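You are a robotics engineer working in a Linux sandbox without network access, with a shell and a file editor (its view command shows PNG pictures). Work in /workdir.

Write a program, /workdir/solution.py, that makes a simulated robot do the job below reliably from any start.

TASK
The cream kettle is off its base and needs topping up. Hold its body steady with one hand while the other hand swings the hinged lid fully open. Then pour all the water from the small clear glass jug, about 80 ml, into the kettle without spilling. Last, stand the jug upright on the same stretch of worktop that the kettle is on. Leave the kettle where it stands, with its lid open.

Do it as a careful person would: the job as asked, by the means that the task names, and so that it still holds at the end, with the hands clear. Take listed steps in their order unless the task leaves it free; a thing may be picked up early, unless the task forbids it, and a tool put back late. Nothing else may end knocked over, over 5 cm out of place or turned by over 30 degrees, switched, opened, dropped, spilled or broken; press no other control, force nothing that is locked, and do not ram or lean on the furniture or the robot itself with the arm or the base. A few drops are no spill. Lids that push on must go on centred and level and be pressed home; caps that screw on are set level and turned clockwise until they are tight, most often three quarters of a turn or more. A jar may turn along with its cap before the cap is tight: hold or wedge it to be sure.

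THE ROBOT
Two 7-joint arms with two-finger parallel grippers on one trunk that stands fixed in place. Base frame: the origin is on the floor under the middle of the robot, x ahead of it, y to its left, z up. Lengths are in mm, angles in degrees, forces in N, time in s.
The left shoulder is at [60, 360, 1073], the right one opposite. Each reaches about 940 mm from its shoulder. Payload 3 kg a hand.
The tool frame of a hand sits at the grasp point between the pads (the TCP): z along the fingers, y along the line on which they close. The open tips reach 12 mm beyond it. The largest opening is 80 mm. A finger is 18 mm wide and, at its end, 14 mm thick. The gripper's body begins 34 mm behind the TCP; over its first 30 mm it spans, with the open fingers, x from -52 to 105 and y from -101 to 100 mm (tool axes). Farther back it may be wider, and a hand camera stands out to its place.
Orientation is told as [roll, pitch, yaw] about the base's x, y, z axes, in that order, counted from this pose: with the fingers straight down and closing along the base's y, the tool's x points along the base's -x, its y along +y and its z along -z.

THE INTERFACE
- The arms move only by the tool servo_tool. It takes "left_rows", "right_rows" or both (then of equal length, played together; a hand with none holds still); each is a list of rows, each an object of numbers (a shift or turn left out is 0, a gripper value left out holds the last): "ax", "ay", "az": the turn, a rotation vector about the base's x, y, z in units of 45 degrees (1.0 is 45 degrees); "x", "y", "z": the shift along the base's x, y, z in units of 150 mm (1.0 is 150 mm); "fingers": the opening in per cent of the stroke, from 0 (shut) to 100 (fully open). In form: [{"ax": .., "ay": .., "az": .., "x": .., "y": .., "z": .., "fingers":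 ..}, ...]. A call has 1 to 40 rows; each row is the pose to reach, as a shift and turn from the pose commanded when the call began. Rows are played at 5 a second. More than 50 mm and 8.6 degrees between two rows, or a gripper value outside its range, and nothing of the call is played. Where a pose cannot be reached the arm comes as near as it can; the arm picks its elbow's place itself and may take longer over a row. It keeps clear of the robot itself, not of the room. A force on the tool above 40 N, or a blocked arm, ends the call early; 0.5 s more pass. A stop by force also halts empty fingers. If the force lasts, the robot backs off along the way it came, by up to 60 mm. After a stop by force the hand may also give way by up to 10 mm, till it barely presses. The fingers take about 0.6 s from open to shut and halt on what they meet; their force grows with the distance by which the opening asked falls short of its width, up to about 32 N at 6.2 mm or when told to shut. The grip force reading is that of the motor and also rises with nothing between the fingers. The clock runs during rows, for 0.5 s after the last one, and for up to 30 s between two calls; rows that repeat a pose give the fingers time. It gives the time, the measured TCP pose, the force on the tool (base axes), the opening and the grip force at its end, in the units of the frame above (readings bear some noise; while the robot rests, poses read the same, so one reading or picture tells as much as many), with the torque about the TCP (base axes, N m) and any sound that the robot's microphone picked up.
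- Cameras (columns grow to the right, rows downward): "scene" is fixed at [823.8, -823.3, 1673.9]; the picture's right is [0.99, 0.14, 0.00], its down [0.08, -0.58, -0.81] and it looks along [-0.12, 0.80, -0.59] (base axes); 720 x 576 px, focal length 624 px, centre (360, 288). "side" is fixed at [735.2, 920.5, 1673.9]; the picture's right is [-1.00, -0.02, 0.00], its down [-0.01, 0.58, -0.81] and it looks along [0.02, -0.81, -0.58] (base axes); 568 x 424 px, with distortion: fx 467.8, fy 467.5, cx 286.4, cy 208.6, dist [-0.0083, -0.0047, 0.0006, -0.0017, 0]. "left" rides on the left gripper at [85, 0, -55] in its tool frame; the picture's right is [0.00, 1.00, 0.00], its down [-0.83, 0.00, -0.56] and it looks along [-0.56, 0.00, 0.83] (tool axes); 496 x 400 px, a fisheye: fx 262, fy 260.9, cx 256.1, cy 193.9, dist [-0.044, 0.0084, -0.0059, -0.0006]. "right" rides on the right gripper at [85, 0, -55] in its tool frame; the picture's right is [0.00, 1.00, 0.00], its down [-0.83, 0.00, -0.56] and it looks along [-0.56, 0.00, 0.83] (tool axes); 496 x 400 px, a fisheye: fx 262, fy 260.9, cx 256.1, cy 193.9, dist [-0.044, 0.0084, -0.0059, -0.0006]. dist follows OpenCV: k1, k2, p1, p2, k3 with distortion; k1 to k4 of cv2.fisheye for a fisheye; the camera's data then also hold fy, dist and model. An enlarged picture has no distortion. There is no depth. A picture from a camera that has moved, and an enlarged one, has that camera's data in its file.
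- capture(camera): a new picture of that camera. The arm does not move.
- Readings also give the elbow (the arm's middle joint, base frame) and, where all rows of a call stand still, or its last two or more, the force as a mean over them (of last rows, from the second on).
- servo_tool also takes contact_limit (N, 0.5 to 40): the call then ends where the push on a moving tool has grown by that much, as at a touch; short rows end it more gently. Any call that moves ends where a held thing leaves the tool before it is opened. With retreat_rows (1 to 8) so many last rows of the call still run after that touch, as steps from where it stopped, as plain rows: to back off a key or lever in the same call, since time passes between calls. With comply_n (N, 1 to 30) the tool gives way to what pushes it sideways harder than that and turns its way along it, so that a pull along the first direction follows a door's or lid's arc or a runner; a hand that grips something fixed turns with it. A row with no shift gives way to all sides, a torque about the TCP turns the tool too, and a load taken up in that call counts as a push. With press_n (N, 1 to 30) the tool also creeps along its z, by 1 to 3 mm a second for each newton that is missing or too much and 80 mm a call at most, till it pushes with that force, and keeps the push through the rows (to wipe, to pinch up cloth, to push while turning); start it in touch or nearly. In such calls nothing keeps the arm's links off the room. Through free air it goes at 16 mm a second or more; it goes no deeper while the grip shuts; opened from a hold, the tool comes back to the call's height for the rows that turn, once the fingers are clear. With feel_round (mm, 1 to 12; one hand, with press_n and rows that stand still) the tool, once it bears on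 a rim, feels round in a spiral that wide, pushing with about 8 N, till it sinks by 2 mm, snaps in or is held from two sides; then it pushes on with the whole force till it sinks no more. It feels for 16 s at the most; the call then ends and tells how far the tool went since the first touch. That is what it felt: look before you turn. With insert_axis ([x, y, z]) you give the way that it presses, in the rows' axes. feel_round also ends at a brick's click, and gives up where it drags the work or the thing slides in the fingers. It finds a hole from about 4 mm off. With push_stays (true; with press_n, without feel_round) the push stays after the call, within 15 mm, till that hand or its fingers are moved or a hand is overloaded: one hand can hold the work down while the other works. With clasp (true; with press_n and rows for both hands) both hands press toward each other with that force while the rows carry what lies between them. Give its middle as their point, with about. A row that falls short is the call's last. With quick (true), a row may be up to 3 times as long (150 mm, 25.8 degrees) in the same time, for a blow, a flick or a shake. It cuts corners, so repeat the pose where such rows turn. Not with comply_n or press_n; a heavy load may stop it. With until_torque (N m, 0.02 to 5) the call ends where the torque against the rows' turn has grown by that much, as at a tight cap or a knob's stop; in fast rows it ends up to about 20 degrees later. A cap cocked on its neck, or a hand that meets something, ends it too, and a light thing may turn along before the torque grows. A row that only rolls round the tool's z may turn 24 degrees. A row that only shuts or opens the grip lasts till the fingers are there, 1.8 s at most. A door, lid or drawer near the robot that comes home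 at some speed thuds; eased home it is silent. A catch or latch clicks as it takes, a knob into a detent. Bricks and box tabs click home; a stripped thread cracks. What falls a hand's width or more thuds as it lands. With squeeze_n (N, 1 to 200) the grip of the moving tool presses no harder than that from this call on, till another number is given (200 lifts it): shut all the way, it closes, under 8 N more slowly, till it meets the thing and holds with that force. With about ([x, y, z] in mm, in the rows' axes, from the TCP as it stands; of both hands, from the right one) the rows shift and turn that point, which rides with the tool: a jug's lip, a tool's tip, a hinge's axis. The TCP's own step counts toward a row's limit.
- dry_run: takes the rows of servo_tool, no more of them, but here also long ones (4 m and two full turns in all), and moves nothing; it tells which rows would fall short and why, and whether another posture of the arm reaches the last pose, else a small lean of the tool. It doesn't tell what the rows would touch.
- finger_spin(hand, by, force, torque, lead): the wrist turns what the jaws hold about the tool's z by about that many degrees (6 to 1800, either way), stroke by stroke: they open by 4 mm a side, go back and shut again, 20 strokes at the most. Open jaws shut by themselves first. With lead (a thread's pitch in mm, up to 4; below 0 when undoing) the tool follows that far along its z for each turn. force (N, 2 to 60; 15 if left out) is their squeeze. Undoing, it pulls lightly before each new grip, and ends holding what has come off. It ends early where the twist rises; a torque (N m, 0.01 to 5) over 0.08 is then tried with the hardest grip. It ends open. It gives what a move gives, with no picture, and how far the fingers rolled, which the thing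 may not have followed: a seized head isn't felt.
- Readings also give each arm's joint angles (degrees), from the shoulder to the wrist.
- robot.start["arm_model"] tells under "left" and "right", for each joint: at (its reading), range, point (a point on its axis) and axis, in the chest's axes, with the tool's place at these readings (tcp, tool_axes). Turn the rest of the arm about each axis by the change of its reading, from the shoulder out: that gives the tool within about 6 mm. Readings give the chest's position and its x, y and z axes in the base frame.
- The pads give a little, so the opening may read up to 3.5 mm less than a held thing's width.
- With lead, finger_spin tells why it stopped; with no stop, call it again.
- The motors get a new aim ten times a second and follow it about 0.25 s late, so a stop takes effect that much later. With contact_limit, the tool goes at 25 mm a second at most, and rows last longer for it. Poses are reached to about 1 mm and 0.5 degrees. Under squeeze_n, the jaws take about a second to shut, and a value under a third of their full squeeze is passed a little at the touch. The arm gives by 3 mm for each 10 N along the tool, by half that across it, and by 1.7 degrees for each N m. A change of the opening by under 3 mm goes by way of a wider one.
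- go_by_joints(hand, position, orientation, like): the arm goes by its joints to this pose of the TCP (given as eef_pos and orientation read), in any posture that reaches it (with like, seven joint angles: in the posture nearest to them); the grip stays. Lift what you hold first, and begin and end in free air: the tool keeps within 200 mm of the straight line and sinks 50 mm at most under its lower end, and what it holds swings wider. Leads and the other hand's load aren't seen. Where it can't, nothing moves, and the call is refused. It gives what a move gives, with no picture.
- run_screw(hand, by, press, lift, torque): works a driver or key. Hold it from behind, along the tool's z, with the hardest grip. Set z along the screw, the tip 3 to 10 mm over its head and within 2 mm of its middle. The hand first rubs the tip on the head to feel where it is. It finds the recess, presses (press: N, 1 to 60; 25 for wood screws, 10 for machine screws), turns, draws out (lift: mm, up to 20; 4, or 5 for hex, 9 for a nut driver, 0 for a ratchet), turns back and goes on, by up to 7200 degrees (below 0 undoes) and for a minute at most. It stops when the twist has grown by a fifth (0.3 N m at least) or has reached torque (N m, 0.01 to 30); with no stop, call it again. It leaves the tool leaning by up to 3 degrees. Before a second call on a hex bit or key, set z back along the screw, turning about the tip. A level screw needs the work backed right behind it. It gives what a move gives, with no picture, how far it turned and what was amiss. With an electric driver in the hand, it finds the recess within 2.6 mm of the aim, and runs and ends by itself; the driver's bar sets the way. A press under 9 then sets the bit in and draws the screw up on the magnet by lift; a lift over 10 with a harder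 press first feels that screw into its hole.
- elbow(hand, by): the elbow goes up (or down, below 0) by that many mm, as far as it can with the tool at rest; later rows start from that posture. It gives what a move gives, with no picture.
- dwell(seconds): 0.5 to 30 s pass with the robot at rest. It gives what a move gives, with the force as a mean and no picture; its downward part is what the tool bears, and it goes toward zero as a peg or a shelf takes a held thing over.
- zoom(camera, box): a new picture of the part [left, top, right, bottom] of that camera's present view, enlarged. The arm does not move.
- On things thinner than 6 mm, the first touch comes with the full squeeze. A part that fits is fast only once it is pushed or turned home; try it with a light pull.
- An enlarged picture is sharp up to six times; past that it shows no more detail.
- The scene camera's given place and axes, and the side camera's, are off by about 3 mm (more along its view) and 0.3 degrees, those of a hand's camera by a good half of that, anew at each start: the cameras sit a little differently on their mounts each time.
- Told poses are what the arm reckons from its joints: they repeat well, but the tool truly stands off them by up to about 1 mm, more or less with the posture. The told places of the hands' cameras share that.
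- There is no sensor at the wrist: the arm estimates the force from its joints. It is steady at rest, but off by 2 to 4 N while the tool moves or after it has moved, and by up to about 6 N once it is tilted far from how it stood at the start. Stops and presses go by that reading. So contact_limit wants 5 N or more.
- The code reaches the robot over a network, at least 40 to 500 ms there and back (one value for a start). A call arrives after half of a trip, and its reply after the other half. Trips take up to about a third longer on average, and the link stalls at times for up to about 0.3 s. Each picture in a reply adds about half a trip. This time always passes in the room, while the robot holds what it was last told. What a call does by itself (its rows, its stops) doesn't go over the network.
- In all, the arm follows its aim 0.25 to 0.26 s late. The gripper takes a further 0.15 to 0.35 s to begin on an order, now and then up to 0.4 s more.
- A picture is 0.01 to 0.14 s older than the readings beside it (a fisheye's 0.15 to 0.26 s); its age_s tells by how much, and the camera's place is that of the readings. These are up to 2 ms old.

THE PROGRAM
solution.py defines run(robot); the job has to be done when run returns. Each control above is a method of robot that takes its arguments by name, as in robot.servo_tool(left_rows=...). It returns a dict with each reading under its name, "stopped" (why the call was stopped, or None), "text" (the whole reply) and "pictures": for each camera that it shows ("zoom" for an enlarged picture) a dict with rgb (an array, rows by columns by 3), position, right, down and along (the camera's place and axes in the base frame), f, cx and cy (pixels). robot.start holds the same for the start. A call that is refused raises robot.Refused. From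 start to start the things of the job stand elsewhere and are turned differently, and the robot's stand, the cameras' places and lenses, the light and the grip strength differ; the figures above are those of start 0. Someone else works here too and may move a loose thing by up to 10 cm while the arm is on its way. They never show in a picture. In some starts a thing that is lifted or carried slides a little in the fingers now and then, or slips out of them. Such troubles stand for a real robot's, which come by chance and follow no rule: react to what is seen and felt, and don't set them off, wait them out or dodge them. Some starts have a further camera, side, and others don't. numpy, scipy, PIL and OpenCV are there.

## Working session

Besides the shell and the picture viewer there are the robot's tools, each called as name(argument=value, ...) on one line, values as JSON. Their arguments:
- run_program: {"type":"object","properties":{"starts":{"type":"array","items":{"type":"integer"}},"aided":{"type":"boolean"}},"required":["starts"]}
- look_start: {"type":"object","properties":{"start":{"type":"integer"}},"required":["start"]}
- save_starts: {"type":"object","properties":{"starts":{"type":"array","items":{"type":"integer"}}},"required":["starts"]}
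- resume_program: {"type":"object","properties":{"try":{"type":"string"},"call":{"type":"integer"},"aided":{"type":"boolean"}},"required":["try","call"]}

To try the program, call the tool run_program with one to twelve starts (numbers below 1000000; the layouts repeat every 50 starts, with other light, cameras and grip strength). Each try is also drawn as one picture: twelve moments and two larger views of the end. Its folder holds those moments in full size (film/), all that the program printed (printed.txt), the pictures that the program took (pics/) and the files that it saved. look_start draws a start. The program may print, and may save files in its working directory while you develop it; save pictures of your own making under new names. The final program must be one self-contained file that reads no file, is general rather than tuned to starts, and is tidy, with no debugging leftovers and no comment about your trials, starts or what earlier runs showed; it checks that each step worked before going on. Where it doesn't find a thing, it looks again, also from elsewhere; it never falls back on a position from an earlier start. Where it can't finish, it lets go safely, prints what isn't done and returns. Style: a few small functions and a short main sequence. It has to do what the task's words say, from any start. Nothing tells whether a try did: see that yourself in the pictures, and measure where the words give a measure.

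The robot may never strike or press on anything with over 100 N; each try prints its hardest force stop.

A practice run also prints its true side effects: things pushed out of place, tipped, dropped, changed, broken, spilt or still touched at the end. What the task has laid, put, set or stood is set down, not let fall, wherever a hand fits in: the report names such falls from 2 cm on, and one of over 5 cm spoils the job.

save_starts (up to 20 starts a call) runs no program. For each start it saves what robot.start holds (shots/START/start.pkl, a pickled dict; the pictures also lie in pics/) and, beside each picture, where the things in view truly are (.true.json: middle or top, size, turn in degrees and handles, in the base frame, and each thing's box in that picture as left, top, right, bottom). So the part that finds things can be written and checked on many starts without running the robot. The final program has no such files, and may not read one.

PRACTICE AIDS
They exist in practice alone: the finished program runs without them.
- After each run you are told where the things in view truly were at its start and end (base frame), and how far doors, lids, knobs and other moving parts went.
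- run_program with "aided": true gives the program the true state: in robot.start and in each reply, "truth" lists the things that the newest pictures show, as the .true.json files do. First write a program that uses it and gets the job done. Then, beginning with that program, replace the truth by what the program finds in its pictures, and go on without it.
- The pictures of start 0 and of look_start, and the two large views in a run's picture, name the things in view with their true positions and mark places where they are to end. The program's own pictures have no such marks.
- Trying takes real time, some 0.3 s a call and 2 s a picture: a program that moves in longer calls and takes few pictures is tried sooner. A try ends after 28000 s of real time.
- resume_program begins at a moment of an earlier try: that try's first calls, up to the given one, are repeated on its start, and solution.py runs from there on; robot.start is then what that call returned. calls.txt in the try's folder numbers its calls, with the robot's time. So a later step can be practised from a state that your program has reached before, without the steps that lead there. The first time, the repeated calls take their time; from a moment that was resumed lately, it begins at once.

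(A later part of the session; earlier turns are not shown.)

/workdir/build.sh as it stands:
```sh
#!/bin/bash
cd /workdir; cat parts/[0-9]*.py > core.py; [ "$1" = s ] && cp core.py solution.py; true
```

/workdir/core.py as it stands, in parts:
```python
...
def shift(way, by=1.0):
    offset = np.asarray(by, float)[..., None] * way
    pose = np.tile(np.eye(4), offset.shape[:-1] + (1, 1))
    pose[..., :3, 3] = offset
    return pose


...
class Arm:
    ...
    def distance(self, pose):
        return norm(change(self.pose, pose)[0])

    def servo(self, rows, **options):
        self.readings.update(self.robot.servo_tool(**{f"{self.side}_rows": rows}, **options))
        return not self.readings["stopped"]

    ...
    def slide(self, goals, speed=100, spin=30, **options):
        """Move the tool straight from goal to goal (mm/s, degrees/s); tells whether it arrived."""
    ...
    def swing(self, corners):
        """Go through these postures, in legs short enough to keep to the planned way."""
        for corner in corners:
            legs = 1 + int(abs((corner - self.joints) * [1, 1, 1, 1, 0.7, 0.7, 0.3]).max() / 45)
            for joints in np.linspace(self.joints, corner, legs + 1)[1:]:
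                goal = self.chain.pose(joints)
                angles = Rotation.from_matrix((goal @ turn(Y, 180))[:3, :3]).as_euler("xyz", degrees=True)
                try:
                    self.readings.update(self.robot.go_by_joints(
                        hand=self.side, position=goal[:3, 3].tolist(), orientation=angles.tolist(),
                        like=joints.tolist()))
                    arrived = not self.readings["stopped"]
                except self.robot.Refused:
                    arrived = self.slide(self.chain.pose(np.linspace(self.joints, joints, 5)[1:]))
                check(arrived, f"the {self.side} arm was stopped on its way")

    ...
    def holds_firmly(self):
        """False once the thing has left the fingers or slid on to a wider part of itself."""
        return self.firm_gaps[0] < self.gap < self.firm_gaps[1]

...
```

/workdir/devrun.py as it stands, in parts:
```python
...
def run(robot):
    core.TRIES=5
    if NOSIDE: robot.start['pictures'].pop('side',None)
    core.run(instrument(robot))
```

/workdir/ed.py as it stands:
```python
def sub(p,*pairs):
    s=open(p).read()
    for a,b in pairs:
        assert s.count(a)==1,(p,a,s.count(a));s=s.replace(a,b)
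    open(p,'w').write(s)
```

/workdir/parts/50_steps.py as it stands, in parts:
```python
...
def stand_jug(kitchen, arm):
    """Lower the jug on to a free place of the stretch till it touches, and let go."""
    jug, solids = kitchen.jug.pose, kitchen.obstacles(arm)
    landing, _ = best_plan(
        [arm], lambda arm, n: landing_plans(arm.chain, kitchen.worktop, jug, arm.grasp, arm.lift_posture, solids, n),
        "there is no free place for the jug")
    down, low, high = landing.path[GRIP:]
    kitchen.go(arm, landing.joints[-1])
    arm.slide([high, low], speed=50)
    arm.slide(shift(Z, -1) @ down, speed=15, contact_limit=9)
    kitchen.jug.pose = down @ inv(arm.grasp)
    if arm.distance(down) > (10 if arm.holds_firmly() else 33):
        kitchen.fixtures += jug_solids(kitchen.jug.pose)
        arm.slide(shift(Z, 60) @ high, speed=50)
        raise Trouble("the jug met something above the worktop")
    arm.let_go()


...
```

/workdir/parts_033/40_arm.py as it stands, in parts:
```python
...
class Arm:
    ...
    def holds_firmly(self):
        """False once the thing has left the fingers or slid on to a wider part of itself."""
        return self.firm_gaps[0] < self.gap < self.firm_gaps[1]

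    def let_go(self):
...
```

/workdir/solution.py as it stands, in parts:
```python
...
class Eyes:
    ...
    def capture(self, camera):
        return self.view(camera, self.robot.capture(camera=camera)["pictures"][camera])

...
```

View /workdir/runs/043_start40/film.png

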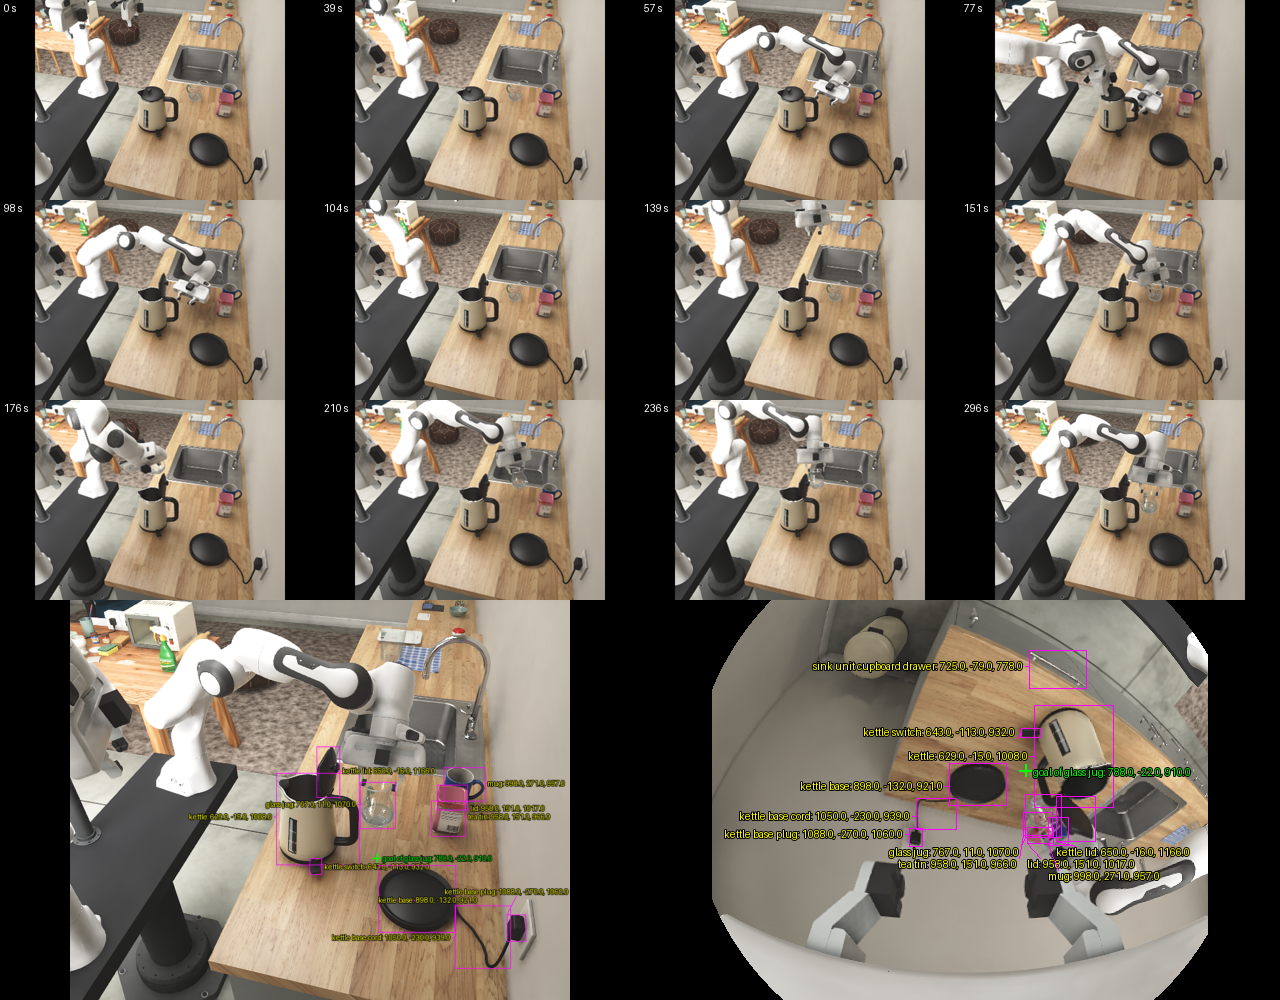

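View /workdir/runs/043_start45/film.png

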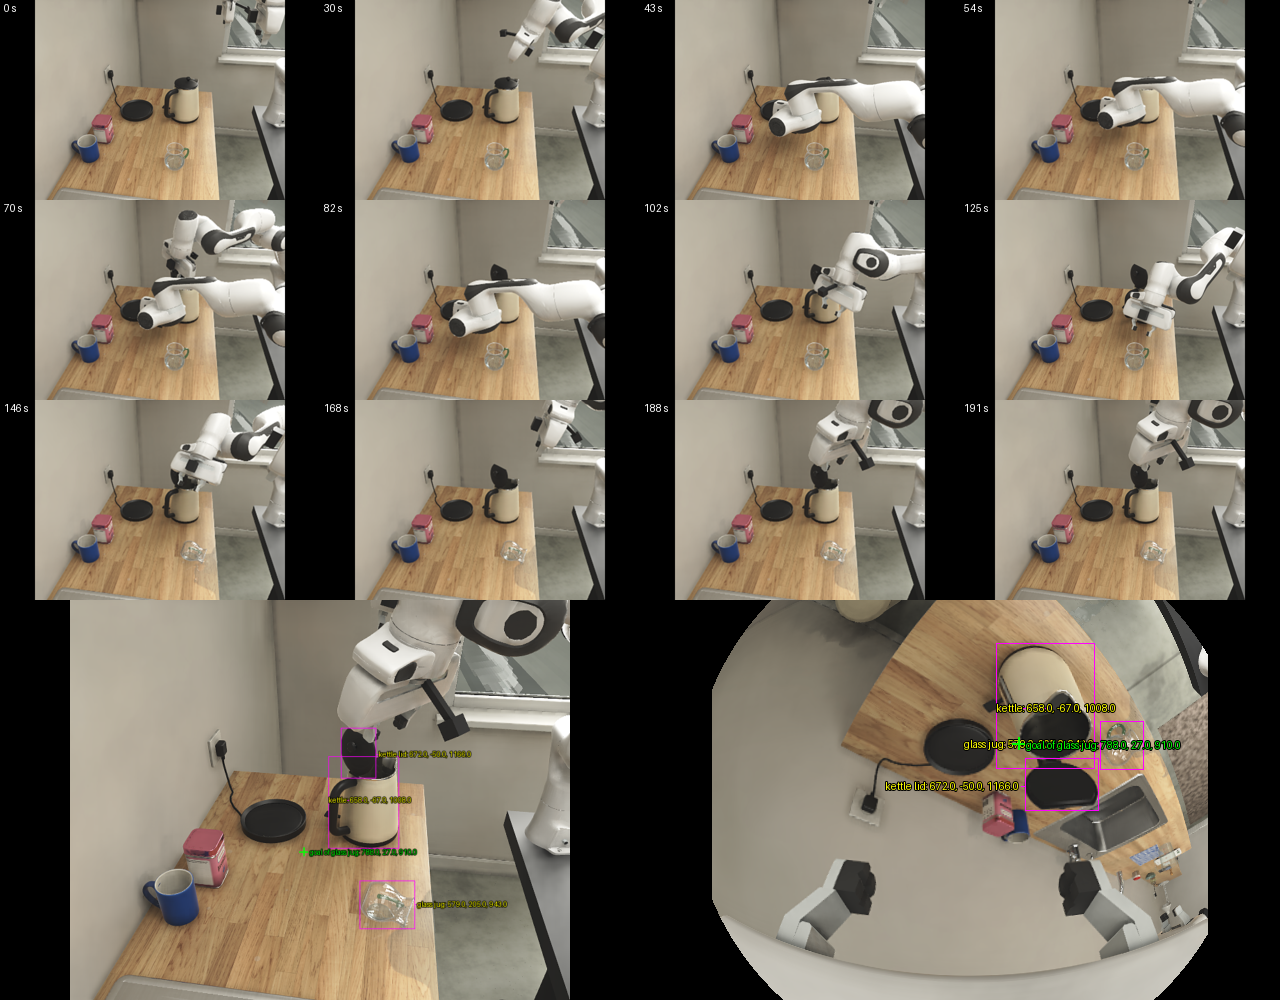

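```bash
cd /workdir; sed -n 44,200p runs/043_start40/calls.txt | grep -v capture | sed 's/ s / /;s/servo_tool/S/;s/go_by_joints/G/' | tr '\n' ';'; echo; sed -n 44,200p runs/043_start45/calls.txt | grep -v capture | sed 's/ s / /;s/servo_tool/S/;s/go_by_joints/G/' | tr '\n' ';'
```

```text
44 130.4 G;45 132.3 G;46 139.4 G;47 141.9 G;52 146.8 S;53 151.4 S;54 153.3 S;55 156.1 S;56 160.0 G;57 162.0 G;58 163.5 G;59 165.4 G;64 174.3 S;65 176.3 S;66 178.2 S;67 180.1 S;68 182.2 S;69 184.0 S;70 185.8 S;71 187.6 dwell;72 194.2 S;73 198.2 G;74 199.4 G;75 200.6 G;76 202.9 G;77 204.9 S;78 207.4 S;79 210.4 S;80 215.8 G;81 217.9 G;82 219.9 G;83 221.2 G;84 223.1 S;85 225.6 S;86 228.6 S;87 234.4 G;88 235.8 G;89 237.8 G;90 239.0 G;91 240.8 S;92 243.3 S;93 246.4 S;94 251.7 G;95 252.9 G;96 254.2 G;97 255.6 G;98 257.4 S;99 259.9 S;100 262.9 S;101 284.0 G;102 285.5 G;103 286.9 G;104 288.5 G;105 290.5 S;106 293.0 S;107 296.1 S;
44 123.3 G;45 124.7 G;50 129.4 S;51 134.1 S;52 136.8 S;53 139.5 S;54 146.3 G;55 148.0 S;56 150.1 S;57 152.3 G;62 168.3 G;63 170.3 G;68 187.9 G;69 190.1 G;
```

```bash
cd /workdir && cat > probe.py <<'E'
import cv2,numpy as np
def run(robot):
    s=robot.start
    for h in ('left','right'):
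        if s[h+'_finger_gap']<79: print(h,s['t'],s['stopped'],'gap',s[h+'_finger_gap'],s[h+'_finger_force'],s[h+'_eef_pos'],s[h+'_orientation'],s[h+'_force']);H=h
    for i in range(3):
        r=robot.capture(camera=H)
        print([{k:v for k,v in t.items() if k in('middle','centre','tilt','yaw')} for t in r['truth'] if t['name'] in ('glass jug','kettle')])
        r=robot.dwell(seconds=2.5);print(r['t'],r[H+'_finger_gap'])
E
cp probe.py solution.py
```

```text
(no output)
```

resume_program(try="043_start45", call=53, aided=true)

```text
start 45: the program ran to its end; ended at 150 s after 6 calls; force stops 0; side effects: jug is still touched; picture: runs/044_start45/film.png
truly, at the start (base frame, mm): kettle middle [658.0, -66.0, 1008.0], turned 46.0 degrees; kettle lid middle [638.0, -86.0, 1109.0], turned to -0.0 degrees (shut 0.0, open 82.0); glass jug middle [645.0, 259.0, 960.0], turned -151.0 degrees; right sink unit worktop top [788.0, 27.0, 910.0], turned -90.0 degrees
truly, at the end (base frame, mm): kettle middle [658.0, -67.0, 1008.0], turned 46.0 degrees; kettle lid middle [672.0, -50.0, 1166.0], turned to 81.9 degrees (shut 0.0, open 82.0); glass jug middle [646.0, 259.0, 1028.0], turned -151.0 degrees; right sink unit worktop top [788.0, 27.0, 910.0], turned -90.0 degrees; lid middle [999.0, 150.0, 1017.0], turned -90.0 degrees; tea tin middle [999.0, 150.0, 966.0], turned -90.0 degrees; mug middle [1039.0, 270.0, 957.0], turned 0.0 degrees; kettle switch middle [744.0, -116.0, 932.0], turned to 0.0 degrees (shut 0.0, open 14.0); sink unit cupboard drawer middle [725.0, -29.0, 778.0], slid to 0.0 (shut 0.0, open 475.0); kettle base middle [898.0, -82.0, 921.0], turned -90.0 degrees
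truly, parts that move: kettle lid turns from 0 (shut) to 82 (open) degrees: -0 at the start, -0 to 81.9 on the way, 81.9 at the end; kettle switch turns from 0 (shut) to 14 (open) degrees: -0 at the start, -0 to -0 on the way, 0 at the end; sink unit cupboard drawer slides from 0 (shut) to 475 (open) mm: 0 at the start, 0 to 0 on the way, 0 at the end
left 139.5 None gap 50.9 0.1 [420.2, 390.0, 1429.6] [0.2, -17.9, -25.0] [-1.6, -1.9, 0.1]
right 139.5 None gap 63.1 35.5 [657.3, 265.5, 1061.1] [0.0, -36.2, 65.1] [1.4, 0.9, -1.7]
[{'centre': [658.0, -67.0, 1008.0], 'yaw': 46.0, 'tilt': 0}, {'centre': [647.0, 259.0, 1028.0], 'yaw': -151.0, 'tilt': 0}]
143.0 63.1
[{'centre': [658.0, -67.0, 1008.0], 'yaw': 46.0, 'tilt': 0}, {'centre': [646.0, 259.0, 1028.0], 'yaw': -151.0, 'tilt': 0}]
146.5 63.1
[{'centre': [658.0, -67.0, 1008.0], 'yaw': 46.0, 'tilt': 0}, {'centre': [646.0, 259.0, 1028.0], 'yaw': -151.0, 'tilt': 0}]
149.9 63.1
```

resume_program(try="043_start45", call=54, aided=true)

```text
start 45: the program ran to its end; ended at 157 s after 6 calls; force stops 0; side effects: jug tipped; spilled 67 ml or g; jug was dropped, not set down; something was spilt; picture: runs/045_start45/film.png
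truly, at the start (base frame, mm): kettle middle [658.0, -66.0, 1008.0], turned 46.0 degrees; kettle lid middle [638.0, -86.0, 1109.0], turned to -0.0 degrees (shut 0.0, open 82.0); glass jug middle [645.0, 259.0, 960.0], turned -151.0 degrees; right sink unit worktop top [788.0, 27.0, 910.0], turned -90.0 degrees
truly, at the end (base frame, mm): kettle middle [658.0, -67.0, 1008.0], turned 46.0 degrees; kettle lid middle [672.0, -50.0, 1166.0], turned to 81.9 degrees (shut 0.0, open 82.0); glass jug middle [579.0, 205.0, 943.0], turned -100.0 degrees; right sink unit worktop top [788.0, 27.0, 910.0], turned -90.0 degrees; lid middle [999.0, 150.0, 1017.0], turned -90.0 degrees; kettle switch middle [744.0, -116.0, 932.0], turned to 0.0 degrees (shut 0.0, open 14.0)
truly, parts that move: kettle lid turns from 0 (shut) to 82 (open) degrees: -0 at the start, -0 to 81.9 on the way, 81.9 at the end; kettle switch turns from 0 (shut) to 14 (open) degrees: 0 at the start, 0 to 0 on the way, 0 at the end; sink unit cupboard drawer slides from 0 (shut) to 475 (open) mm: 0 at the start, 0 to 0 on the way, 0 at the end
left 146.3 stopped (right hand): the held thing left the tool; the commanded pose is now the measured one gap 50.9 0.1 [420.0, 389.7, 1429.7] [0.3, -17.9, -25.0] [-2.8, -0.4, -1.6]
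right 146.3 stopped (right hand): the held thing left the tool; the commanded pose is now the measured one gap 54.0 0.1 [620.1, 175.0, 1247.6] [-0.7, -40.8, 59.4] [0.8, 2.0, 3.3]
[{'centre': [658.0, -67.0, 1008.0], 'yaw': 46.0, 'tilt': 0}, {'centre': [579.0, 205.0, 943.0], 'yaw': -100.0, 'tilt': 98}]
149.8 54.0
[{'centre': [658.0, -67.0, 1008.0], 'yaw': 46.0, 'tilt': 0}, {'centre': [579.0, 205.0, 943.0], 'yaw': -100.0, 'tilt': 98}]
153.3 54.0
[{'centre': [658.0, -67.0, 1008.0], 'yaw': 46.0, 'tilt': 0}, {'centre': [579.0, 205.0, 943.0], 'yaw': -100.0, 'tilt': 98}]
156.7 54.0
```

resume_program(try="043_start40", call=54, aided=true)

```text
start 40: the program ran to its end; ended at 165 s after 6 calls; force stops 0; side effects: jug is still touched; picture: runs/046_start40/film.png
truly, at the start (base frame, mm): kettle middle [621.0, -15.0, 1008.0], turned 1.0 degrees; kettle lid middle [593.0, -15.0, 1109.0], turned to -0.0 degrees (shut 0.0, open 82.0); glass jug middle [777.0, 239.0, 960.0], turned 158.0 degrees; right sink unit worktop top [788.0, -22.0, 910.0], turned -90.0 degrees
truly, at the end (base frame, mm): kettle middle [623.0, -15.0, 1008.0], turned 1.0 degrees; kettle lid middle [645.0, -14.0, 1166.0], turned to 81.9 degrees (shut 0.0, open 82.0); glass jug middle [777.0, 239.0, 960.0], turned 157.0 degrees; right sink unit worktop top [788.0, -22.0, 910.0], turned -90.0 degrees; lid middle [958.0, 151.0, 1017.0], turned -90.0 degrees; tea tin middle [958.0, 151.0, 966.0], turned -90.0 degrees; mug middle [998.0, 271.0, 957.0], turned 0.0 degrees; kettle switch middle [648.0, -111.0, 932.0], turned to 0.0 degrees (shut 0.0, open 14.0); sink unit cupboard drawer middle [725.0, -79.0, 778.0], slid to 0.0 (shut 0.0, open 475.0); kettle base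 middle [898.0, -132.0, 921.0], turned -90.0 degrees; tap lever middle [1028.0, 590.0, 982.0], turned to 0.0 degrees (shut 0.0, open 40.0)
truly, parts that move: kettle lid turns from 0 (shut) to 82 (open) degrees: -0 at the start, -0 to 82 on the way, 81.9 at the end; kettle switch turns from 0 (shut) to 14 (open) degrees: -0 at the start, -0 to -0 on the way, 0 at the end; sink unit cupboard drawer slides from 0 (shut) to 475 (open) mm: 0 at the start, 0 to 0 on the way, 0 at the end; tap lever turns from 0 (shut) to 40 (open) degrees: 0 at the start, 0 to 0 on the way, 0 at the end; tap spout turns from 0 (shut) to 60 (open) degrees: 0 at the start, 0 to 0 on the way, 0 at the end
left 153.3 None gap 64.4 29.2 [787.5, 235.9, 992.3] [0.4, -35.9, -50.6] [0.6, 0.7, 0.3]
right 153.3 None gap 51.4 0.0 [420.1, -390.1, 1430.2] [0.2, -17.9, 24.8] [3.4, -2.3, -0.3]
[{'centre': [623.0, -15.0, 1008.0], 'yaw': 1.0, 'tilt': 0}, {'centre': [777.0, 239.0, 960.0], 'yaw': 157.0, 'tilt': 0}]
157.1 51.4
[{'centre': [623.0, -15.0, 1008.0], 'yaw': 1.0, 'tilt': 0}, {'centre': [777.0, 239.0, 960.0], 'yaw': 157.0, 'tilt': 0}]
160.9 51.4
[{'centre': [623.0, -15.0, 1008.0], 'yaw': 1.0, 'tilt': 0}, {'centre': [777.0, 239.0, 960.0], 'yaw': 157.0, 'tilt': 0}]
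164.7 51.4
```

resume_program(try="043_start40", call=55, aided=true)

```text
start 40: the program ran to its end; ended at 168 s after 6 calls; force stops 0; side effects: jug is still touched; picture: runs/047_start40/film.png
truly, at the start (base frame, mm): kettle middle [621.0, -15.0, 1008.0], turned 1.0 degrees; kettle lid middle [593.0, -15.0, 1109.0], turned to -0.0 degrees (shut 0.0, open 82.0); glass jug middle [777.0, 239.0, 960.0], turned 158.0 degrees; right sink unit worktop top [788.0, -22.0, 910.0], turned -90.0 degrees
truly, at the end (base frame, mm): kettle middle [623.0, -15.0, 1008.0], turned 1.0 degrees; kettle lid middle [645.0, -14.0, 1166.0], turned to 81.9 degrees (shut 0.0, open 82.0); glass jug middle [779.0, 240.0, 1027.0], turned 158.0 degrees; right sink unit worktop top [788.0, -22.0, 910.0], turned -90.0 degrees; lid middle [958.0, 151.0, 1017.0], turned -90.0 degrees; tea tin middle [958.0, 151.0, 966.0], turned -90.0 degrees; mug middle [998.0, 271.0, 957.0], turned 0.0 degrees; kettle switch middle [648.0, -111.0, 932.0], turned to 0.0 degrees (shut 0.0, open 14.0); kettle base middle [898.0, -132.0, 921.0], turned -90.0 degrees; sink unit cupboard drawer middle [725.0, -79.0, 778.0], slid to 0.0 (shut 0.0, open 475.0); tap lever middle [1028.0, 590.0, 982.0], turned to 0.0 degrees (shut 0.0, open 40.0)
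truly, parts that move: kettle lid turns from 0 (shut) to 82 (open) degrees: -0 at the start, -0 to 81.9 on the way, 81.9 at the end; kettle switch turns from 0 (shut) to 14 (open) degrees: 0 at the start, 0 to 0 on the way, 0 at the end; sink unit cupboard drawer slides from 0 (shut) to 475 (open) mm: 0 at the start, 0 to 0 on the way, 0 at the end; tap lever turns from 0 (shut) to 40 (open) degrees: 0 at the start, 0 to 0 on the way, 0 at the end
left 156.1 None gap 63.2 26.3 [788.7, 236.6, 1062.5] [0.2, -36.3, -50.4] [-0.2, 0.5, -2.6]
right 156.1 None gap 51.4 0.1 [420.0, -390.0, 1430.1] [0.2, -17.9, 24.8] [2.8, -1.0, -0.5]
[{'centre': [623.0, -15.0, 1008.0], 'yaw': 1.0, 'tilt': 0}, {'centre': [779.0, 240.0, 1028.0], 'yaw': 158.0, 'tilt': 1}]
159.9 51.4
[{'centre': [623.0, -15.0, 1008.0], 'yaw': 1.0, 'tilt': 0}, {'centre': [779.0, 240.0, 1027.0], 'yaw': 158.0, 'tilt': 1}]
163.7 51.4
[{'centre': [623.0, -15.0, 1008.0], 'yaw': 1.0, 'tilt': 0}, {'centre': [779.0, 240.0, 1027.0], 'yaw': 158.0, 'tilt': 1}]
167.6 51.4
```

resume_program(try="043_start40", call=78, aided=true)

```text
start 40: the program ran to its end; ended at 219 s after 6 calls; force stops 0; side effects: jug is still touched; picture: runs/048_start40/film.png
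truly, at the start (base frame, mm): kettle middle [621.0, -15.0, 1008.0], turned 1.0 degrees; kettle lid middle [593.0, -15.0, 1109.0], turned to -0.0 degrees (shut 0.0, open 82.0); glass jug middle [777.0, 239.0, 960.0], turned 158.0 degrees; right sink unit worktop top [788.0, -22.0, 910.0], turned -90.0 degrees
truly, at the end (base frame, mm): kettle middle [623.0, -15.0, 1008.0], turned 1.0 degrees; kettle lid middle [645.0, -14.0, 1166.0], turned to 81.9 degrees (shut 0.0, open 82.0); glass jug middle [800.0, 223.0, 960.0], turned 161.0 degrees; right sink unit worktop top [788.0, -22.0, 910.0], turned -90.0 degrees; lid middle [958.0, 151.0, 1017.0], turned -90.0 degrees; tea tin middle [958.0, 151.0, 966.0], turned -90.0 degrees; mug middle [998.0, 271.0, 957.0], turned 0.0 degrees; kettle switch middle [648.0, -111.0, 932.0], turned to 0.0 degrees (shut 0.0, open 14.0); kettle base middle [898.0, -132.0, 921.0], turned -90.0 degrees; sink unit cupboard drawer middle [725.0, -79.0, 778.0], slid to 0.0 (shut 0.0, open 475.0); tap lever middle [1028.0, 590.0, 982.0], turned to 0.0 degrees (shut 0.0, open 40.0)
truly, parts that move: kettle lid turns from 0 (shut) to 82 (open) degrees: -0 at the start, -0 to 81.9 on the way, 81.9 at the end; kettle switch turns from 0 (shut) to 14 (open) degrees: 0 at the start, 0 to 0 on the way, 0 at the end; sink unit cupboard drawer slides from 0 (shut) to 475 (open) mm: 0 at the start, 0 to 0 on the way, 0 at the end; tap lever turns from 0 (shut) to 40 (open) degrees: 0 at the start, 0 to 0 on the way, 0 at the end
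left 207.6 stopped in row 5 (left hand): the force on the tool changed by as much as was asked; the commanded pose now lies on the row's line, as far along as the tool got gap 54.1 0.1 [778.0, 232.3, 1024.3] [0.4, -36.3, -51.2] [1.6, 1.7, 0.2]
right 207.6 stopped in row 5 (left hand): the force on the tool changed by as much as was asked; the commanded pose now lies on the row's line, as far along as the tool got gap 51.4 0.1 [419.8, -390.0, 1430.2] [0.2, -17.9, 24.8] [3.9, -0.6, -1.0]
[{'centre': [623.0, -15.0, 1008.0], 'yaw': 1.0, 'tilt': 0}, {'centre': [800.0, 223.0, 960.0], 'yaw': 161.0, 'tilt': 0}]
211.4 51.4
[{'centre': [623.0, -15.0, 1008.0], 'yaw': 1.0, 'tilt': 0}, {'centre': [800.0, 223.0, 960.0], 'yaw': 161.0, 'tilt': 0}]
215.2 51.4
[{'centre': [623.0, -15.0, 1008.0], 'yaw': 1.0, 'tilt': 0}, {'centre': [800.0, 223.0, 960.0], 'yaw': 161.0, 'tilt': 0}]
219.0 51.4
```

```bash
cd /workdir && cp good_042.py solution.py
```

```text
(no output)
```

```bash
cd /workdir && python - <<'E'
import glob,re
rows=[]
for f in sorted(glob.glob('runs/*/log.txt')):
    cur=None
    for l in open(f):
        m=re.search(r'plan jug (\w+) \S+ a(-?\d+) az(-?\d+) cam(.)',l)
        if m: cur=[f.split('/')[1].replace('_start',':'),int(m[2]),int(m[3]),''];rows.append(cur)
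        elif cur and 'TROUBLE' in l: cur[3]+=' !'+l.split('TROUBLE')[1].strip()[4:26]
        elif cur and 'held' in l and 'off' in l:
            o=eval(l[l.index('['):l.index(']')+1])
            if max(map(abs,o))>6: cur[3]+=f' {l.split()[3]}{[int(x) for x in o]} g{l.split()[-1]}'
print(len(rows))
print('clean pitches',sorted(r[1] for r in rows if not r[3]))
for r in sorted(rows,key=lambda r:r[1]):
    if r[3]: print(r)
E
```

```text
60
clean pitches [6, 6, 6, 7, 8, 9, 9, 11, 11, 13, 14, 16, 16, 20, 22, 23, 31, 33, 33, 34, 34, 35, 35, 35, 35, 36, 39, 40, 41, 42, 42, 42, 44, 44, 45, 45, 45, 46, 46, 48, 48, 49, 49, 55]
['024:67', 5, 24, " !kettle isn't where it  !oser look doesn't show !oser look doesn't show"]
['024:65', 8, 29, " !kettle isn't where it "]
['014:2', 11, 34, " !left arm was stopped o !jug isn't seen standin !jug isn't seen standin !jug isn't seen standin !jug isn't seen standin !jug isn't seen standin !jug isn't seen standin !jug isn't seen standin !jug isn't seen standin !jug isn't seen standin !jug isn't seen standin !jug isn't seen standin !jug isn't seen standin"]
['014:0', 32, 168, " !jug didn't come up wit !jug isn't seen standin !jug isn't seen standin !jug isn't seen standin !jug isn't seen standin !jug isn't seen standin !jug isn't seen standin !jug isn't seen standin !jug isn't seen standin !jug isn't seen standin !jug isn't seen standin !jug isn't seen standin !jug isn't seen standin"]
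['026:14', 32, 34, ' down[-1, -9, -2] g62.1']
['024:62', 34, 13, " !kettle isn't where it "]
['024:65', 35, 34, " !kettle isn't where it "]
['024:57', 37, -168, " !kettle isn't where it  !oser look doesn't show"]
['024:57', 38, -164, " !kettle isn't where it "]
['025:2', 38, 24, ' !jug slipped as it was  down[-6, -3, -19] g65.2']
['025:74', 38, 153, ' !jug slipped as it was ']
['026:104', 42, -5, ' !jug slipped as it was ']
['024:57', 43, -171, " !kettle isn't where it "]
['025:71', 44, 32, ' !jug slipped as it was ']
['024:65', 45, -2, " !kettle isn't where it "]
['026:105', 47, -6, " !jug isn't where it was"]
```

```bash
cd /workdir && cat > solution.py <<'E'
import cv2,numpy as np
def run(robot):
    s=robot.start;p0=np.array(s['right_eef_pos'])
    for i in range(12):
        r=robot.servo_tool(right_rows=[dict(x=-4/150,y=-9/150,z=19/150)])
        c=robot.capture(camera='right');j=[t for t in c['truth'] if t['name']=='glass jug']
        p=np.array(r['right_eef_pos'])
        print(round(p[2]),r['right_finger_gap'],r['right_finger_force'],j and ((j[0]['centre']-(p-p0)-[646,259,1028]).round().tolist(),j[0]['tilt']),r['stopped'])
        if r['right_finger_gap']<56: break
E
```

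```text
(no output)
```

resume_program(try="043_start45", call=53, aided=true)

```text
start 45: the program ran to its end; ended at 144 s after 6 calls; force stops 0; side effects: jug tipped; spilled 66 ml or g; jug was dropped, not set down; something was spilt; picture: runs/049_start45/film.png
truly, at the start (base frame, mm): kettle middle [658.0, -66.0, 1008.0], turned 46.0 degrees; kettle lid middle [638.0, -86.0, 1109.0], turned to -0.0 degrees (shut 0.0, open 82.0); glass jug middle [645.0, 259.0, 960.0], turned -151.0 degrees; right sink unit worktop top [788.0, 27.0, 910.0], turned -90.0 degrees
truly, at the end (base frame, mm): kettle middle [658.0, -67.0, 1008.0], turned 46.0 degrees; kettle lid middle [672.0, -50.0, 1166.0], turned to 81.9 degrees (shut 0.0, open 82.0); glass jug middle [546.0, 324.0, 943.0], turned -134.0 degrees; right sink unit worktop top [788.0, 27.0, 910.0], turned -90.0 degrees; lid middle [999.0, 150.0, 1017.0], turned -90.0 degrees; tea tin middle [999.0, 150.0, 966.0], turned -90.0 degrees; mug middle [1039.0, 270.0, 957.0], turned 0.0 degrees; sink unit cupboard drawer middle [725.0, -29.0, 778.0], slid to 0.0 (shut 0.0, open 475.0)
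truly, parts that move: kettle lid turns from 0 (shut) to 82 (open) degrees: -0 at the start, -0 to 81.9 on the way, 81.9 at the end; kettle switch turns from 0 (shut) to 14 (open) degrees: 0 at the start, 0 to 0 on the way, 0 at the end; sink unit cupboard drawer slides from 0 (shut) to 475 (open) mm: 0 at the start, 0 to 0 on the way, 0 at the end
1080 63.1 35.3 ([2.0, -1.0, 1.0], 1) None
1100 63.1 35.2 ([2.0, -0.0, 0.0], 1) None
1118 54.0 0.1 ([-88.0, 91.0, -142.0], 98) stopped in row 1 (right hand): the held thing left the tool; the commanded pose is now the measured one
```

```bash
cd /workdir && cp good_042.py solution.py
```

```text
(no output)
```

```bash
cd /workdir && python - <<'E'
from ed import sub
sub('parts/50_steps.py',('if arm.distance(down) > (10 if arm.holds_firmly() else 33):','if arm.distance(down) > 34:    # more than the jug can have slid down in the fingers'),
('''    arm.slide([high, low], speed=50)
''','''    arm.slide([high, shift(Z, 10) @ low], speed=50)
'''))
s=open('/workdir/devrun.py').read()
s=s.replace("    core.TRIES=5\n","""    core.TRIES=5
    import inspect
    exec(inspect.getsource(core.waist_paths).replace('rng.uniform(5, 55, count)','rng.uniform(0, 12, count)').replace('pitch - 38','pitch - 0'),core.__dict__)
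""")
open('/workdir/solution.py','w').write(s)
E
./build.sh
```

```text
(no output)
```

run_program(starts=[45,37,273,419,40,2,71,104], aided=true)

```text
start 45: the program ran to its end; ended at 288 s after 120 calls; force stops 0; side effects: none; picture: runs/050_start45/film.png
truly, at the start (base frame, mm): kettle middle [658.0, -66.0, 1008.0], turned 46.0 degrees; kettle lid middle [638.0, -86.0, 1109.0], turned to -0.0 degrees (shut 0.0, open 82.0); glass jug middle [645.0, 259.0, 960.0], turned -151.0 degrees; right sink unit worktop top [788.0, 27.0, 910.0], turned -90.0 degrees
truly, at the end (base frame, mm): kettle middle [658.0, -66.0, 1008.0], turned 46.0 degrees; kettle lid middle [672.0, -50.0, 1166.0], turned to 81.8 degrees (shut 0.0, open 82.0); glass jug middle [612.0, 275.0, 960.0], turned -148.0 degrees; right sink unit worktop top [788.0, 27.0, 910.0], turned -90.0 degrees
truly, parts that move: kettle lid turns from 0 (shut) to 82 (open) degrees: -0 at the start, -0 to 81.9 on the way, 81.8 at the end; kettle switch turns from 0 (shut) to 14 (open) degrees: -0 at the start, -0 to -0 on the way, 0 at the end; sink unit cupboard drawer slides from 0 (shut) to 475 (open) mm: 0 at the start, 0 to 0 on the way, 0 at the end; tap lever turns from 0 (shut) to 40 (open) degrees: 0 at the start, 0 to 0 on the way, 0 at the end
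Setback: the jug slipped as it was lifted.
Done.

start 37: the program ran to its end; ended at 242 s after 88 calls; force stops 0; side effects: none; picture: runs/050_start37/film.png
truly, at the start (base frame, mm): kettle middle [630.0, -57.0, 1008.0], turned -23.0 degrees; kettle lid middle [604.0, -46.0, 1109.0], turned to -0.0 degrees (shut 0.0, open 82.0); glass jug middle [659.0, 261.0, 960.0], turned -73.0 degrees; right sink unit worktop top [788.0, 78.0, 910.0], turned -90.0 degrees; kettle switch middle [615.0, -155.0, 932.0], turned to -0.0 degrees (shut 0.0, open 14.0)
truly, at the end (base frame, mm): kettle middle [632.0, -58.0, 1008.0], turned -22.0 degrees; kettle lid middle [652.0, -65.0, 1166.0], turned to 81.8 degrees (shut 0.0, open 82.0); glass jug middle [666.0, 284.0, 960.0], turned -66.0 degrees; right sink unit worktop top [788.0, 78.0, 910.0], turned -90.0 degrees
truly, parts that move: kettle lid turns from 0 (shut) to 82 (open) degrees: -0 at the start, -0 to 81.9 on the way, 81.8 at the end; kettle switch turns from 0 (shut) to 14 (open) degrees: -0 at the start, -0 to -0 on the way, 0 at the end; sink unit cupboard drawer slides from 0 (shut) to 475 (open) mm: 0 at the start, 0 to 0 on the way, 0 at the end
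Done.

start 273: the program ran to its end; ended at 222 s after 85 calls; force stops 0; side effects: none; picture: runs/050_start273/film.png
truly, at the start (base frame, mm): kettle middle [598.0, -177.0, 1008.0], turned -9.0 degrees; kettle lid middle [570.0, -172.0, 1109.0], turned to -0.0 degrees (shut 0.0, open 82.0); glass jug middle [737.0, 46.0, 960.0], turned 79.0 degrees; right sink unit worktop top [788.0, 27.0, 910.0], turned -90.0 degrees
truly, at the end (base frame, mm): kettle middle [598.0, -177.0, 1008.0], turned -9.0 degrees; kettle lid middle [619.0, -180.0, 1166.0], turned to 81.9 degrees (shut 0.0, open 82.0); glass jug middle [737.0, 46.0, 960.0], turned 79.0 degrees; right sink unit worktop top [788.0, 27.0, 910.0], turned -90.0 degrees
truly, parts that move: kettle lid turns from 0 (shut) to 82 (open) degrees: -0 at the start, -0 to 82 on the way, 81.9 at the end; kettle switch turns from 0 (shut) to 14 (open) degrees: -0 at the start, -0 to -0 on the way, 0 at the end; sink unit cupboard drawer slides from 0 (shut) to 475 (open) mm: 0 at the start, 0 to 0 on the way, 0 at the end
Setback: the jug is out of reach.
Setback: the jug is out of reach.
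Setback: the jug is out of reach.
Setback: the jug is out of reach.
Not done: pouring the water, standing the jug down.

start 419: the program ran to its end; ended at 218 s after 85 calls; force stops 0; side effects: none; picture: runs/050_start419/film.png
truly, at the start (base frame, mm): kettle middle [544.0, 270.0, 1008.0], turned -101.0 degrees; kettle lid middle [549.0, 297.0, 1109.0], turned to -0.0 degrees (shut 0.0, open 82.0); glass jug middle [522.0, 630.0, 960.0], turned -47.0 degrees; right sink unit worktop top [573.0, 541.0, 910.0], turned -45.0 degrees; lid middle [641.0, 713.0, 1017.0], turned -45.0 degrees
truly, at the end (base frame, mm): kettle middle [544.0, 270.0, 1008.0], turned -100.0 degrees; kettle lid middle [541.0, 249.0, 1166.0], turned to 81.8 degrees (shut 0.0, open 82.0); glass jug middle [463.0, 626.0, 960.0], turned -65.0 degrees; right sink unit worktop top [573.0, 541.0, 910.0], turned -45.0 degrees
truly, parts that move: kettle lid turns from 0 (shut) to 82 (open) degrees: -0 at the start, -0 to 81.9 on the way, 81.8 at the end; kettle switch turns from 0 (shut) to 14 (open) degrees: -0 at the start, -0 to -0 on the way, 0 at the end; sink unit cupboard drawer slides from 0 (shut) to 475 (open) mm: 0 at the start, 0 to 0 on the way, 0 at the end
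Done.

start 40: the program ran to its end; ended at 247 s after 80 calls; force stops 0; side effects: none; picture: runs/050_start40/film.png
truly, at the start (base frame, mm): kettle middle [621.0, -15.0, 1008.0], turned 1.0 degrees; kettle lid middle [593.0, -15.0, 1109.0], turned to -0.0 degrees (shut 0.0, open 82.0); glass jug middle [777.0, 239.0, 960.0], turned 158.0 degrees; right sink unit worktop top [788.0, -22.0, 910.0], turned -90.0 degrees
truly, at the end (base frame, mm): kettle middle [623.0, -15.0, 1008.0], turned 2.0 degrees; kettle lid middle [645.0, -14.0, 1166.0], turned to 81.8 degrees (shut 0.0, open 82.0); glass jug middle [777.0, 239.0, 960.0], turned 158.0 degrees; right sink unit worktop top [788.0, -22.0, 910.0], turned -90.0 degrees
truly, parts that move: kettle lid turns from 0 (shut) to 82 (open) degrees: -0 at the start, -0 to 81.8 on the way, 81.8 at the end; kettle switch turns from 0 (shut) to 14 (open) degrees: -0 at the start, -0 to -0 on the way, 0 at the end; sink unit cupboard drawer slides from 0 (shut) to 475 (open) mm: 0 at the start, 0 to 0 on the way, 0 at the end
Setback: the jug is out of reach.
Setback: the jug is out of reach.
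Setback: the jug is out of reach.
Setback: the jug is out of reach.
Not done: pouring the water, standing the jug down.

start 2: the program ran to its end; ended at 248 s after 93 calls; force stops 0; side effects: none; picture: runs/050_start2/film.png
truly, at the start (base frame, mm): kettle middle [606.0, 12.0, 1008.0], turned 35.0 degrees; kettle lid middle [582.0, -4.0, 1109.0], turned to -0.0 degrees (shut 0.0, open 82.0); glass jug middle [632.0, 352.0, 960.0], turned 3.0 degrees; right sink unit worktop top [788.0, 27.0, 910.0], turned -90.0 degrees
truly, at the end (base frame, mm): kettle middle [606.0, 13.0, 1008.0], turned 35.0 degrees; kettle lid middle [623.0, 26.0, 1166.0], turned to 81.8 degrees (shut 0.0, open 82.0); glass jug middle [614.0, 325.0, 960.0], turned 18.0 degrees; right sink unit worktop top [788.0, 27.0, 910.0], turned -90.0 degrees
truly, parts that move: kettle lid turns from 0 (shut) to 82 (open) degrees: -0 at the start, -0 to 81.9 on the way, 81.8 at the end; kettle switch turns from 0 (shut) to 14 (open) degrees: -0 at the start, -0 to -0 on the way, 0 at the end; sink unit cupboard drawer slides from 0 (shut) to 475 (open) mm: 0 at the start, 0 to 0 on the way, 0 at the end
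Done.

start 71: the program ran to its end; ended at 307 s after 126 calls; force stops 0; side effects: none; picture: runs/050_start71/film.png
truly, at the start (base frame, mm): kettle middle [605.0, -227.0, 1008.0], turned 156.0 degrees; kettle lid middle [631.0, -239.0, 1109.0], turned to -0.0 degrees (shut 0.0, open 82.0); glass jug middle [616.0, 315.0, 960.0], turned 35.0 degrees; right sink unit worktop top [788.0, 27.0, 910.0], turned -90.0 degrees
truly, at the end (base frame, mm): kettle middle [605.0, -227.0, 1008.0], turned 156.0 degrees; kettle lid middle [585.0, -218.0, 1166.0], turned to 81.8 degrees (shut 0.0, open 82.0); glass jug middle [594.0, 273.0, 960.0], turned 75.0 degrees; right sink unit worktop top [788.0, 27.0, 910.0], turned -90.0 degrees
truly, parts that move: kettle lid turns from 0 (shut) to 82 (open) degrees: -0 at the start, -0 to 81.8 on the way, 81.8 at the end; kettle switch turns from 0 (shut) to 14 (open) degrees: -0 at the start, -0 to -0 on the way, 0 at the end; sink unit cupboard drawer slides from 0 (shut) to 475 (open) mm: 0 at the start, 0 to 0 on the way, 0 at the end
Setback: the jug slipped as it was lifted.
Done.

start 104: the program ran to its end; ended at 225 s after 95 calls; force stops 0; side effects: none; picture: runs/050_start104/film.png
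truly, at the start (base frame, mm): kettle middle [627.0, 20.0, 1008.0], turned -134.0 degrees; kettle lid middle [647.0, 40.0, 1109.0], turned to -0.0 degrees (shut 0.0, open 82.0); glass jug middle [517.0, 401.0, 960.0], turned 91.0 degrees; right sink unit worktop top [788.0, 78.0, 910.0], turned -90.0 degrees
truly, at the end (base frame, mm): kettle middle [628.0, 20.0, 1008.0], turned -134.0 degrees; kettle lid middle [613.0, 4.0, 1166.0], turned to 81.8 degrees (shut 0.0, open 82.0); glass jug middle [574.0, 366.0, 960.0], turned 74.0 degrees; right sink unit worktop top [788.0, 78.0, 910.0], turned -90.0 degrees
truly, parts that move: kettle lid turns from 0 (shut) to 82 (open) degrees: -0 at the start, -0 to 81.8 on the way, 81.8 at the end; kettle switch turns from 0 (shut) to 14 (open) degrees: -0 at the start, -0 to -0 on the way, 0 at the end; sink unit cupboard drawer slides from 0 (shut) to 475 (open) mm: 0 at the start, 0 to 0 on the way, 0 at the end
Done.
```

```bash
cd /workdir && cp good_042.py solution.py; grep -H "plan jug\|held [de]\|TROUBLE" runs/050*/log.txt | cut -c15- | sed 's/.log.txt//' | uniq
```

```text
104:46 364s plan jug left 0.7+5.5 a10 az-17 cam+ h92 to-41 dq167 aside -76
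104:73 714s held end off [1.0, -1.0, -0.0] tilt 123 124 gap 61.8
104:82 784s held down off [0.0, -1.0, -1.0] tilt 3 0 gap 61.6
2:45 392s plan jug left 1.7+4.6 a1 az40 cam+ h87 to45 dq41 aside 50
2:72 849s held end off [0.0, -5.0, -2.0] tilt 123 124 gap 61.9
2:80 922s held down off [0.0, -0.0, -2.0] tilt 1 0 gap 61.3
273:48 355s TROUBLE the jug is out of reach
273:59 421s TROUBLE the jug is out of reach
273:70 484s TROUBLE the jug is out of reach
273:81 538s TROUBLE the jug is out of reach
37:46 386s plan jug left 1.0+7.9 a11 az-16 cam+ h93 to-69 dq54 aside -42
37:70 796s held end off [-4.0, -1.0, 3.0] tilt 129 124 gap 61.2
37:75 843s held down off [-0.0, 8.0, -1.0] tilt 11 0 gap 61.2
40:47 392s TROUBLE the jug is out of reach
40:56 466s TROUBLE the jug is out of reach
40:67 525s TROUBLE the jug is out of reach
40:76 589s TROUBLE the jug is out of reach
419:44 391s plan jug left 2.2+5.2 a10 az33 cam+ h77 to-47 dq38 aside -65
419:68 751s held end off [0.0, 0.0, -0.0] tilt 124 124 gap 61.6
419:73 800s held down off [-5.0, 3.0, -1.0] tilt 9 0 gap 61.2
45:45 378s plan jug left 1.5+7.3 a9 az39 cam+ h131 to28 dq161 aside 43
45:55 433s TROUBLE the jug slipped as it was lifted
45:58 444s held down off [-3.0, 3.0, -17.0] tilt 6 0 gap 64.8
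45:72 529s plan jug left 1.7+6.0 a11 az38 cam+ h87 to58 dq159 aside 75
45:99 932s held end off [1.0, -1.0, 0.0] tilt 124 124 gap 61.8
45:107 998s held down off [0.0, 1.0, -1.0] tilt 3 0 gap 61.6
71:48 407s plan jug right 2.1+5.8 a4 az35 cam+ h97 to32 dq90 aside 75
71:60 467s TROUBLE the jug slipped as it was lifted
71:63 479s held down off [-5.0, 0.0, -13.0] tilt 5 0 gap 64.5
71:79 582s plan jug right 1.5+6.0 a4 az30 cam+ h101 to33 dq55 aside 74
71:106 1001s held end off [1.0, -0.0, 2.0] tilt 124 124 gap 61.5
71:111 1035s held down off [1.0, -2.0, -0.0] tilt 3 0 gap 61.2
```

```bash
cd /workdir && python - <<'E'
from ed import sub
sub('parts/50_steps.py',('if arm.distance(down) > 34:    # more than the jug can have slid down in the fingers','if arm.distance(down) > 36:    # more than the jug can have slid down in the fingers'),
('shift(Z, 10) @ low]','shift(Z, 15) @ low]'),
('''    arm.slide(shift(Z, -1) @ down, speed=15, contact_limit=9)
''','''    for push in (9, 13):           # an early touch is tried a second time
        if arm.distance(down) > 8:
            arm.slide(shift(Z, -1) @ down, speed=15, contact_limit=push)
'''))
sub('parts/40_arm.py',('''        return self.firm_gaps[0] < self.gap < self.firm_gaps[1]
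''','''        least, most = self.firm_gaps
        self.firm_gaps = least, min(most, self.gap + 0.9)
        return least < self.gap < most
'''),('slid on to a wider part of itself."""','slid on to a part wider than where it had settled."""'))
E
./build.sh; cat > solution.py <<'E'
def run(robot):
    s=robot.start;print(s['t'],s['stopped'],s['left_finger_gap'],s['left_eef_pos'],s['left_orientation'],s['left_joint angles'])
E
```

```text
(no output)
```

resume_program(try="043_start40", call=104, aided=true)

```text
start 40: the program ran to its end; ended at 290 s after 0 calls; force stops 0; side effects: none; picture: runs/051_start40/film.png
truly, at the start (base frame, mm): kettle middle [621.0, -15.0, 1008.0], turned 1.0 degrees; kettle lid middle [593.0, -15.0, 1109.0], turned to -0.0 degrees (shut 0.0, open 82.0); glass jug middle [777.0, 239.0, 960.0], turned 158.0 degrees; right sink unit worktop top [788.0, -22.0, 910.0], turned -90.0 degrees
truly, at the end (base frame, mm): kettle middle [623.0, -15.0, 1008.0], turned 1.0 degrees; kettle lid middle [645.0, -14.0, 1166.0], turned to 81.9 degrees (shut 0.0, open 82.0); glass jug middle [800.0, 223.0, 960.0], turned 161.0 degrees; right sink unit worktop top [788.0, -22.0, 910.0], turned -90.0 degrees; kettle switch middle [648.0, -111.0, 932.0], turned to 0.0 degrees (shut 0.0, open 14.0); lid middle [958.0, 151.0, 1017.0], turned -90.0 degrees; tea tin middle [958.0, 151.0, 966.0], turned -90.0 degrees; kettle base middle [898.0, -132.0, 921.0], turned -90.0 degrees; sink unit cupboard drawer middle [725.0, -79.0, 778.0], slid to 0.0 (shut 0.0, open 475.0); mug middle [998.0, 271.0, 957.0], turned 0.0 degrees; kettle base cord middle [1050.0, -230.0, 939.0]; kettle base plug middle [1088.0, -270.0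, 1060.0], turned -90.0 degrees
truly, parts that move: kettle lid turns from 0 (shut) to 82 (open) degrees: -0 at the start, -0 to 81.9 on the way, 81.9 at the end; kettle switch turns from 0 (shut) to 14 (open) degrees: 0 at the start, 0 to 0 on the way, 0 at the end; sink unit cupboard drawer slides from 0 (shut) to 475 (open) mm: 0 at the start, 0 to 0 on the way, 0 at the end; tap lever turns from 0 (shut) to 40 (open) degrees: 0 at the start, 0 to 0 on the way, 0 at the end
289.4 None 54.0 [768.0, 27.9, 1062.7] [-0.3, -36.0, -92.0] [23.7, 40.5, -8.9, 66.4, 43.8, 69.3, -89.4]
```

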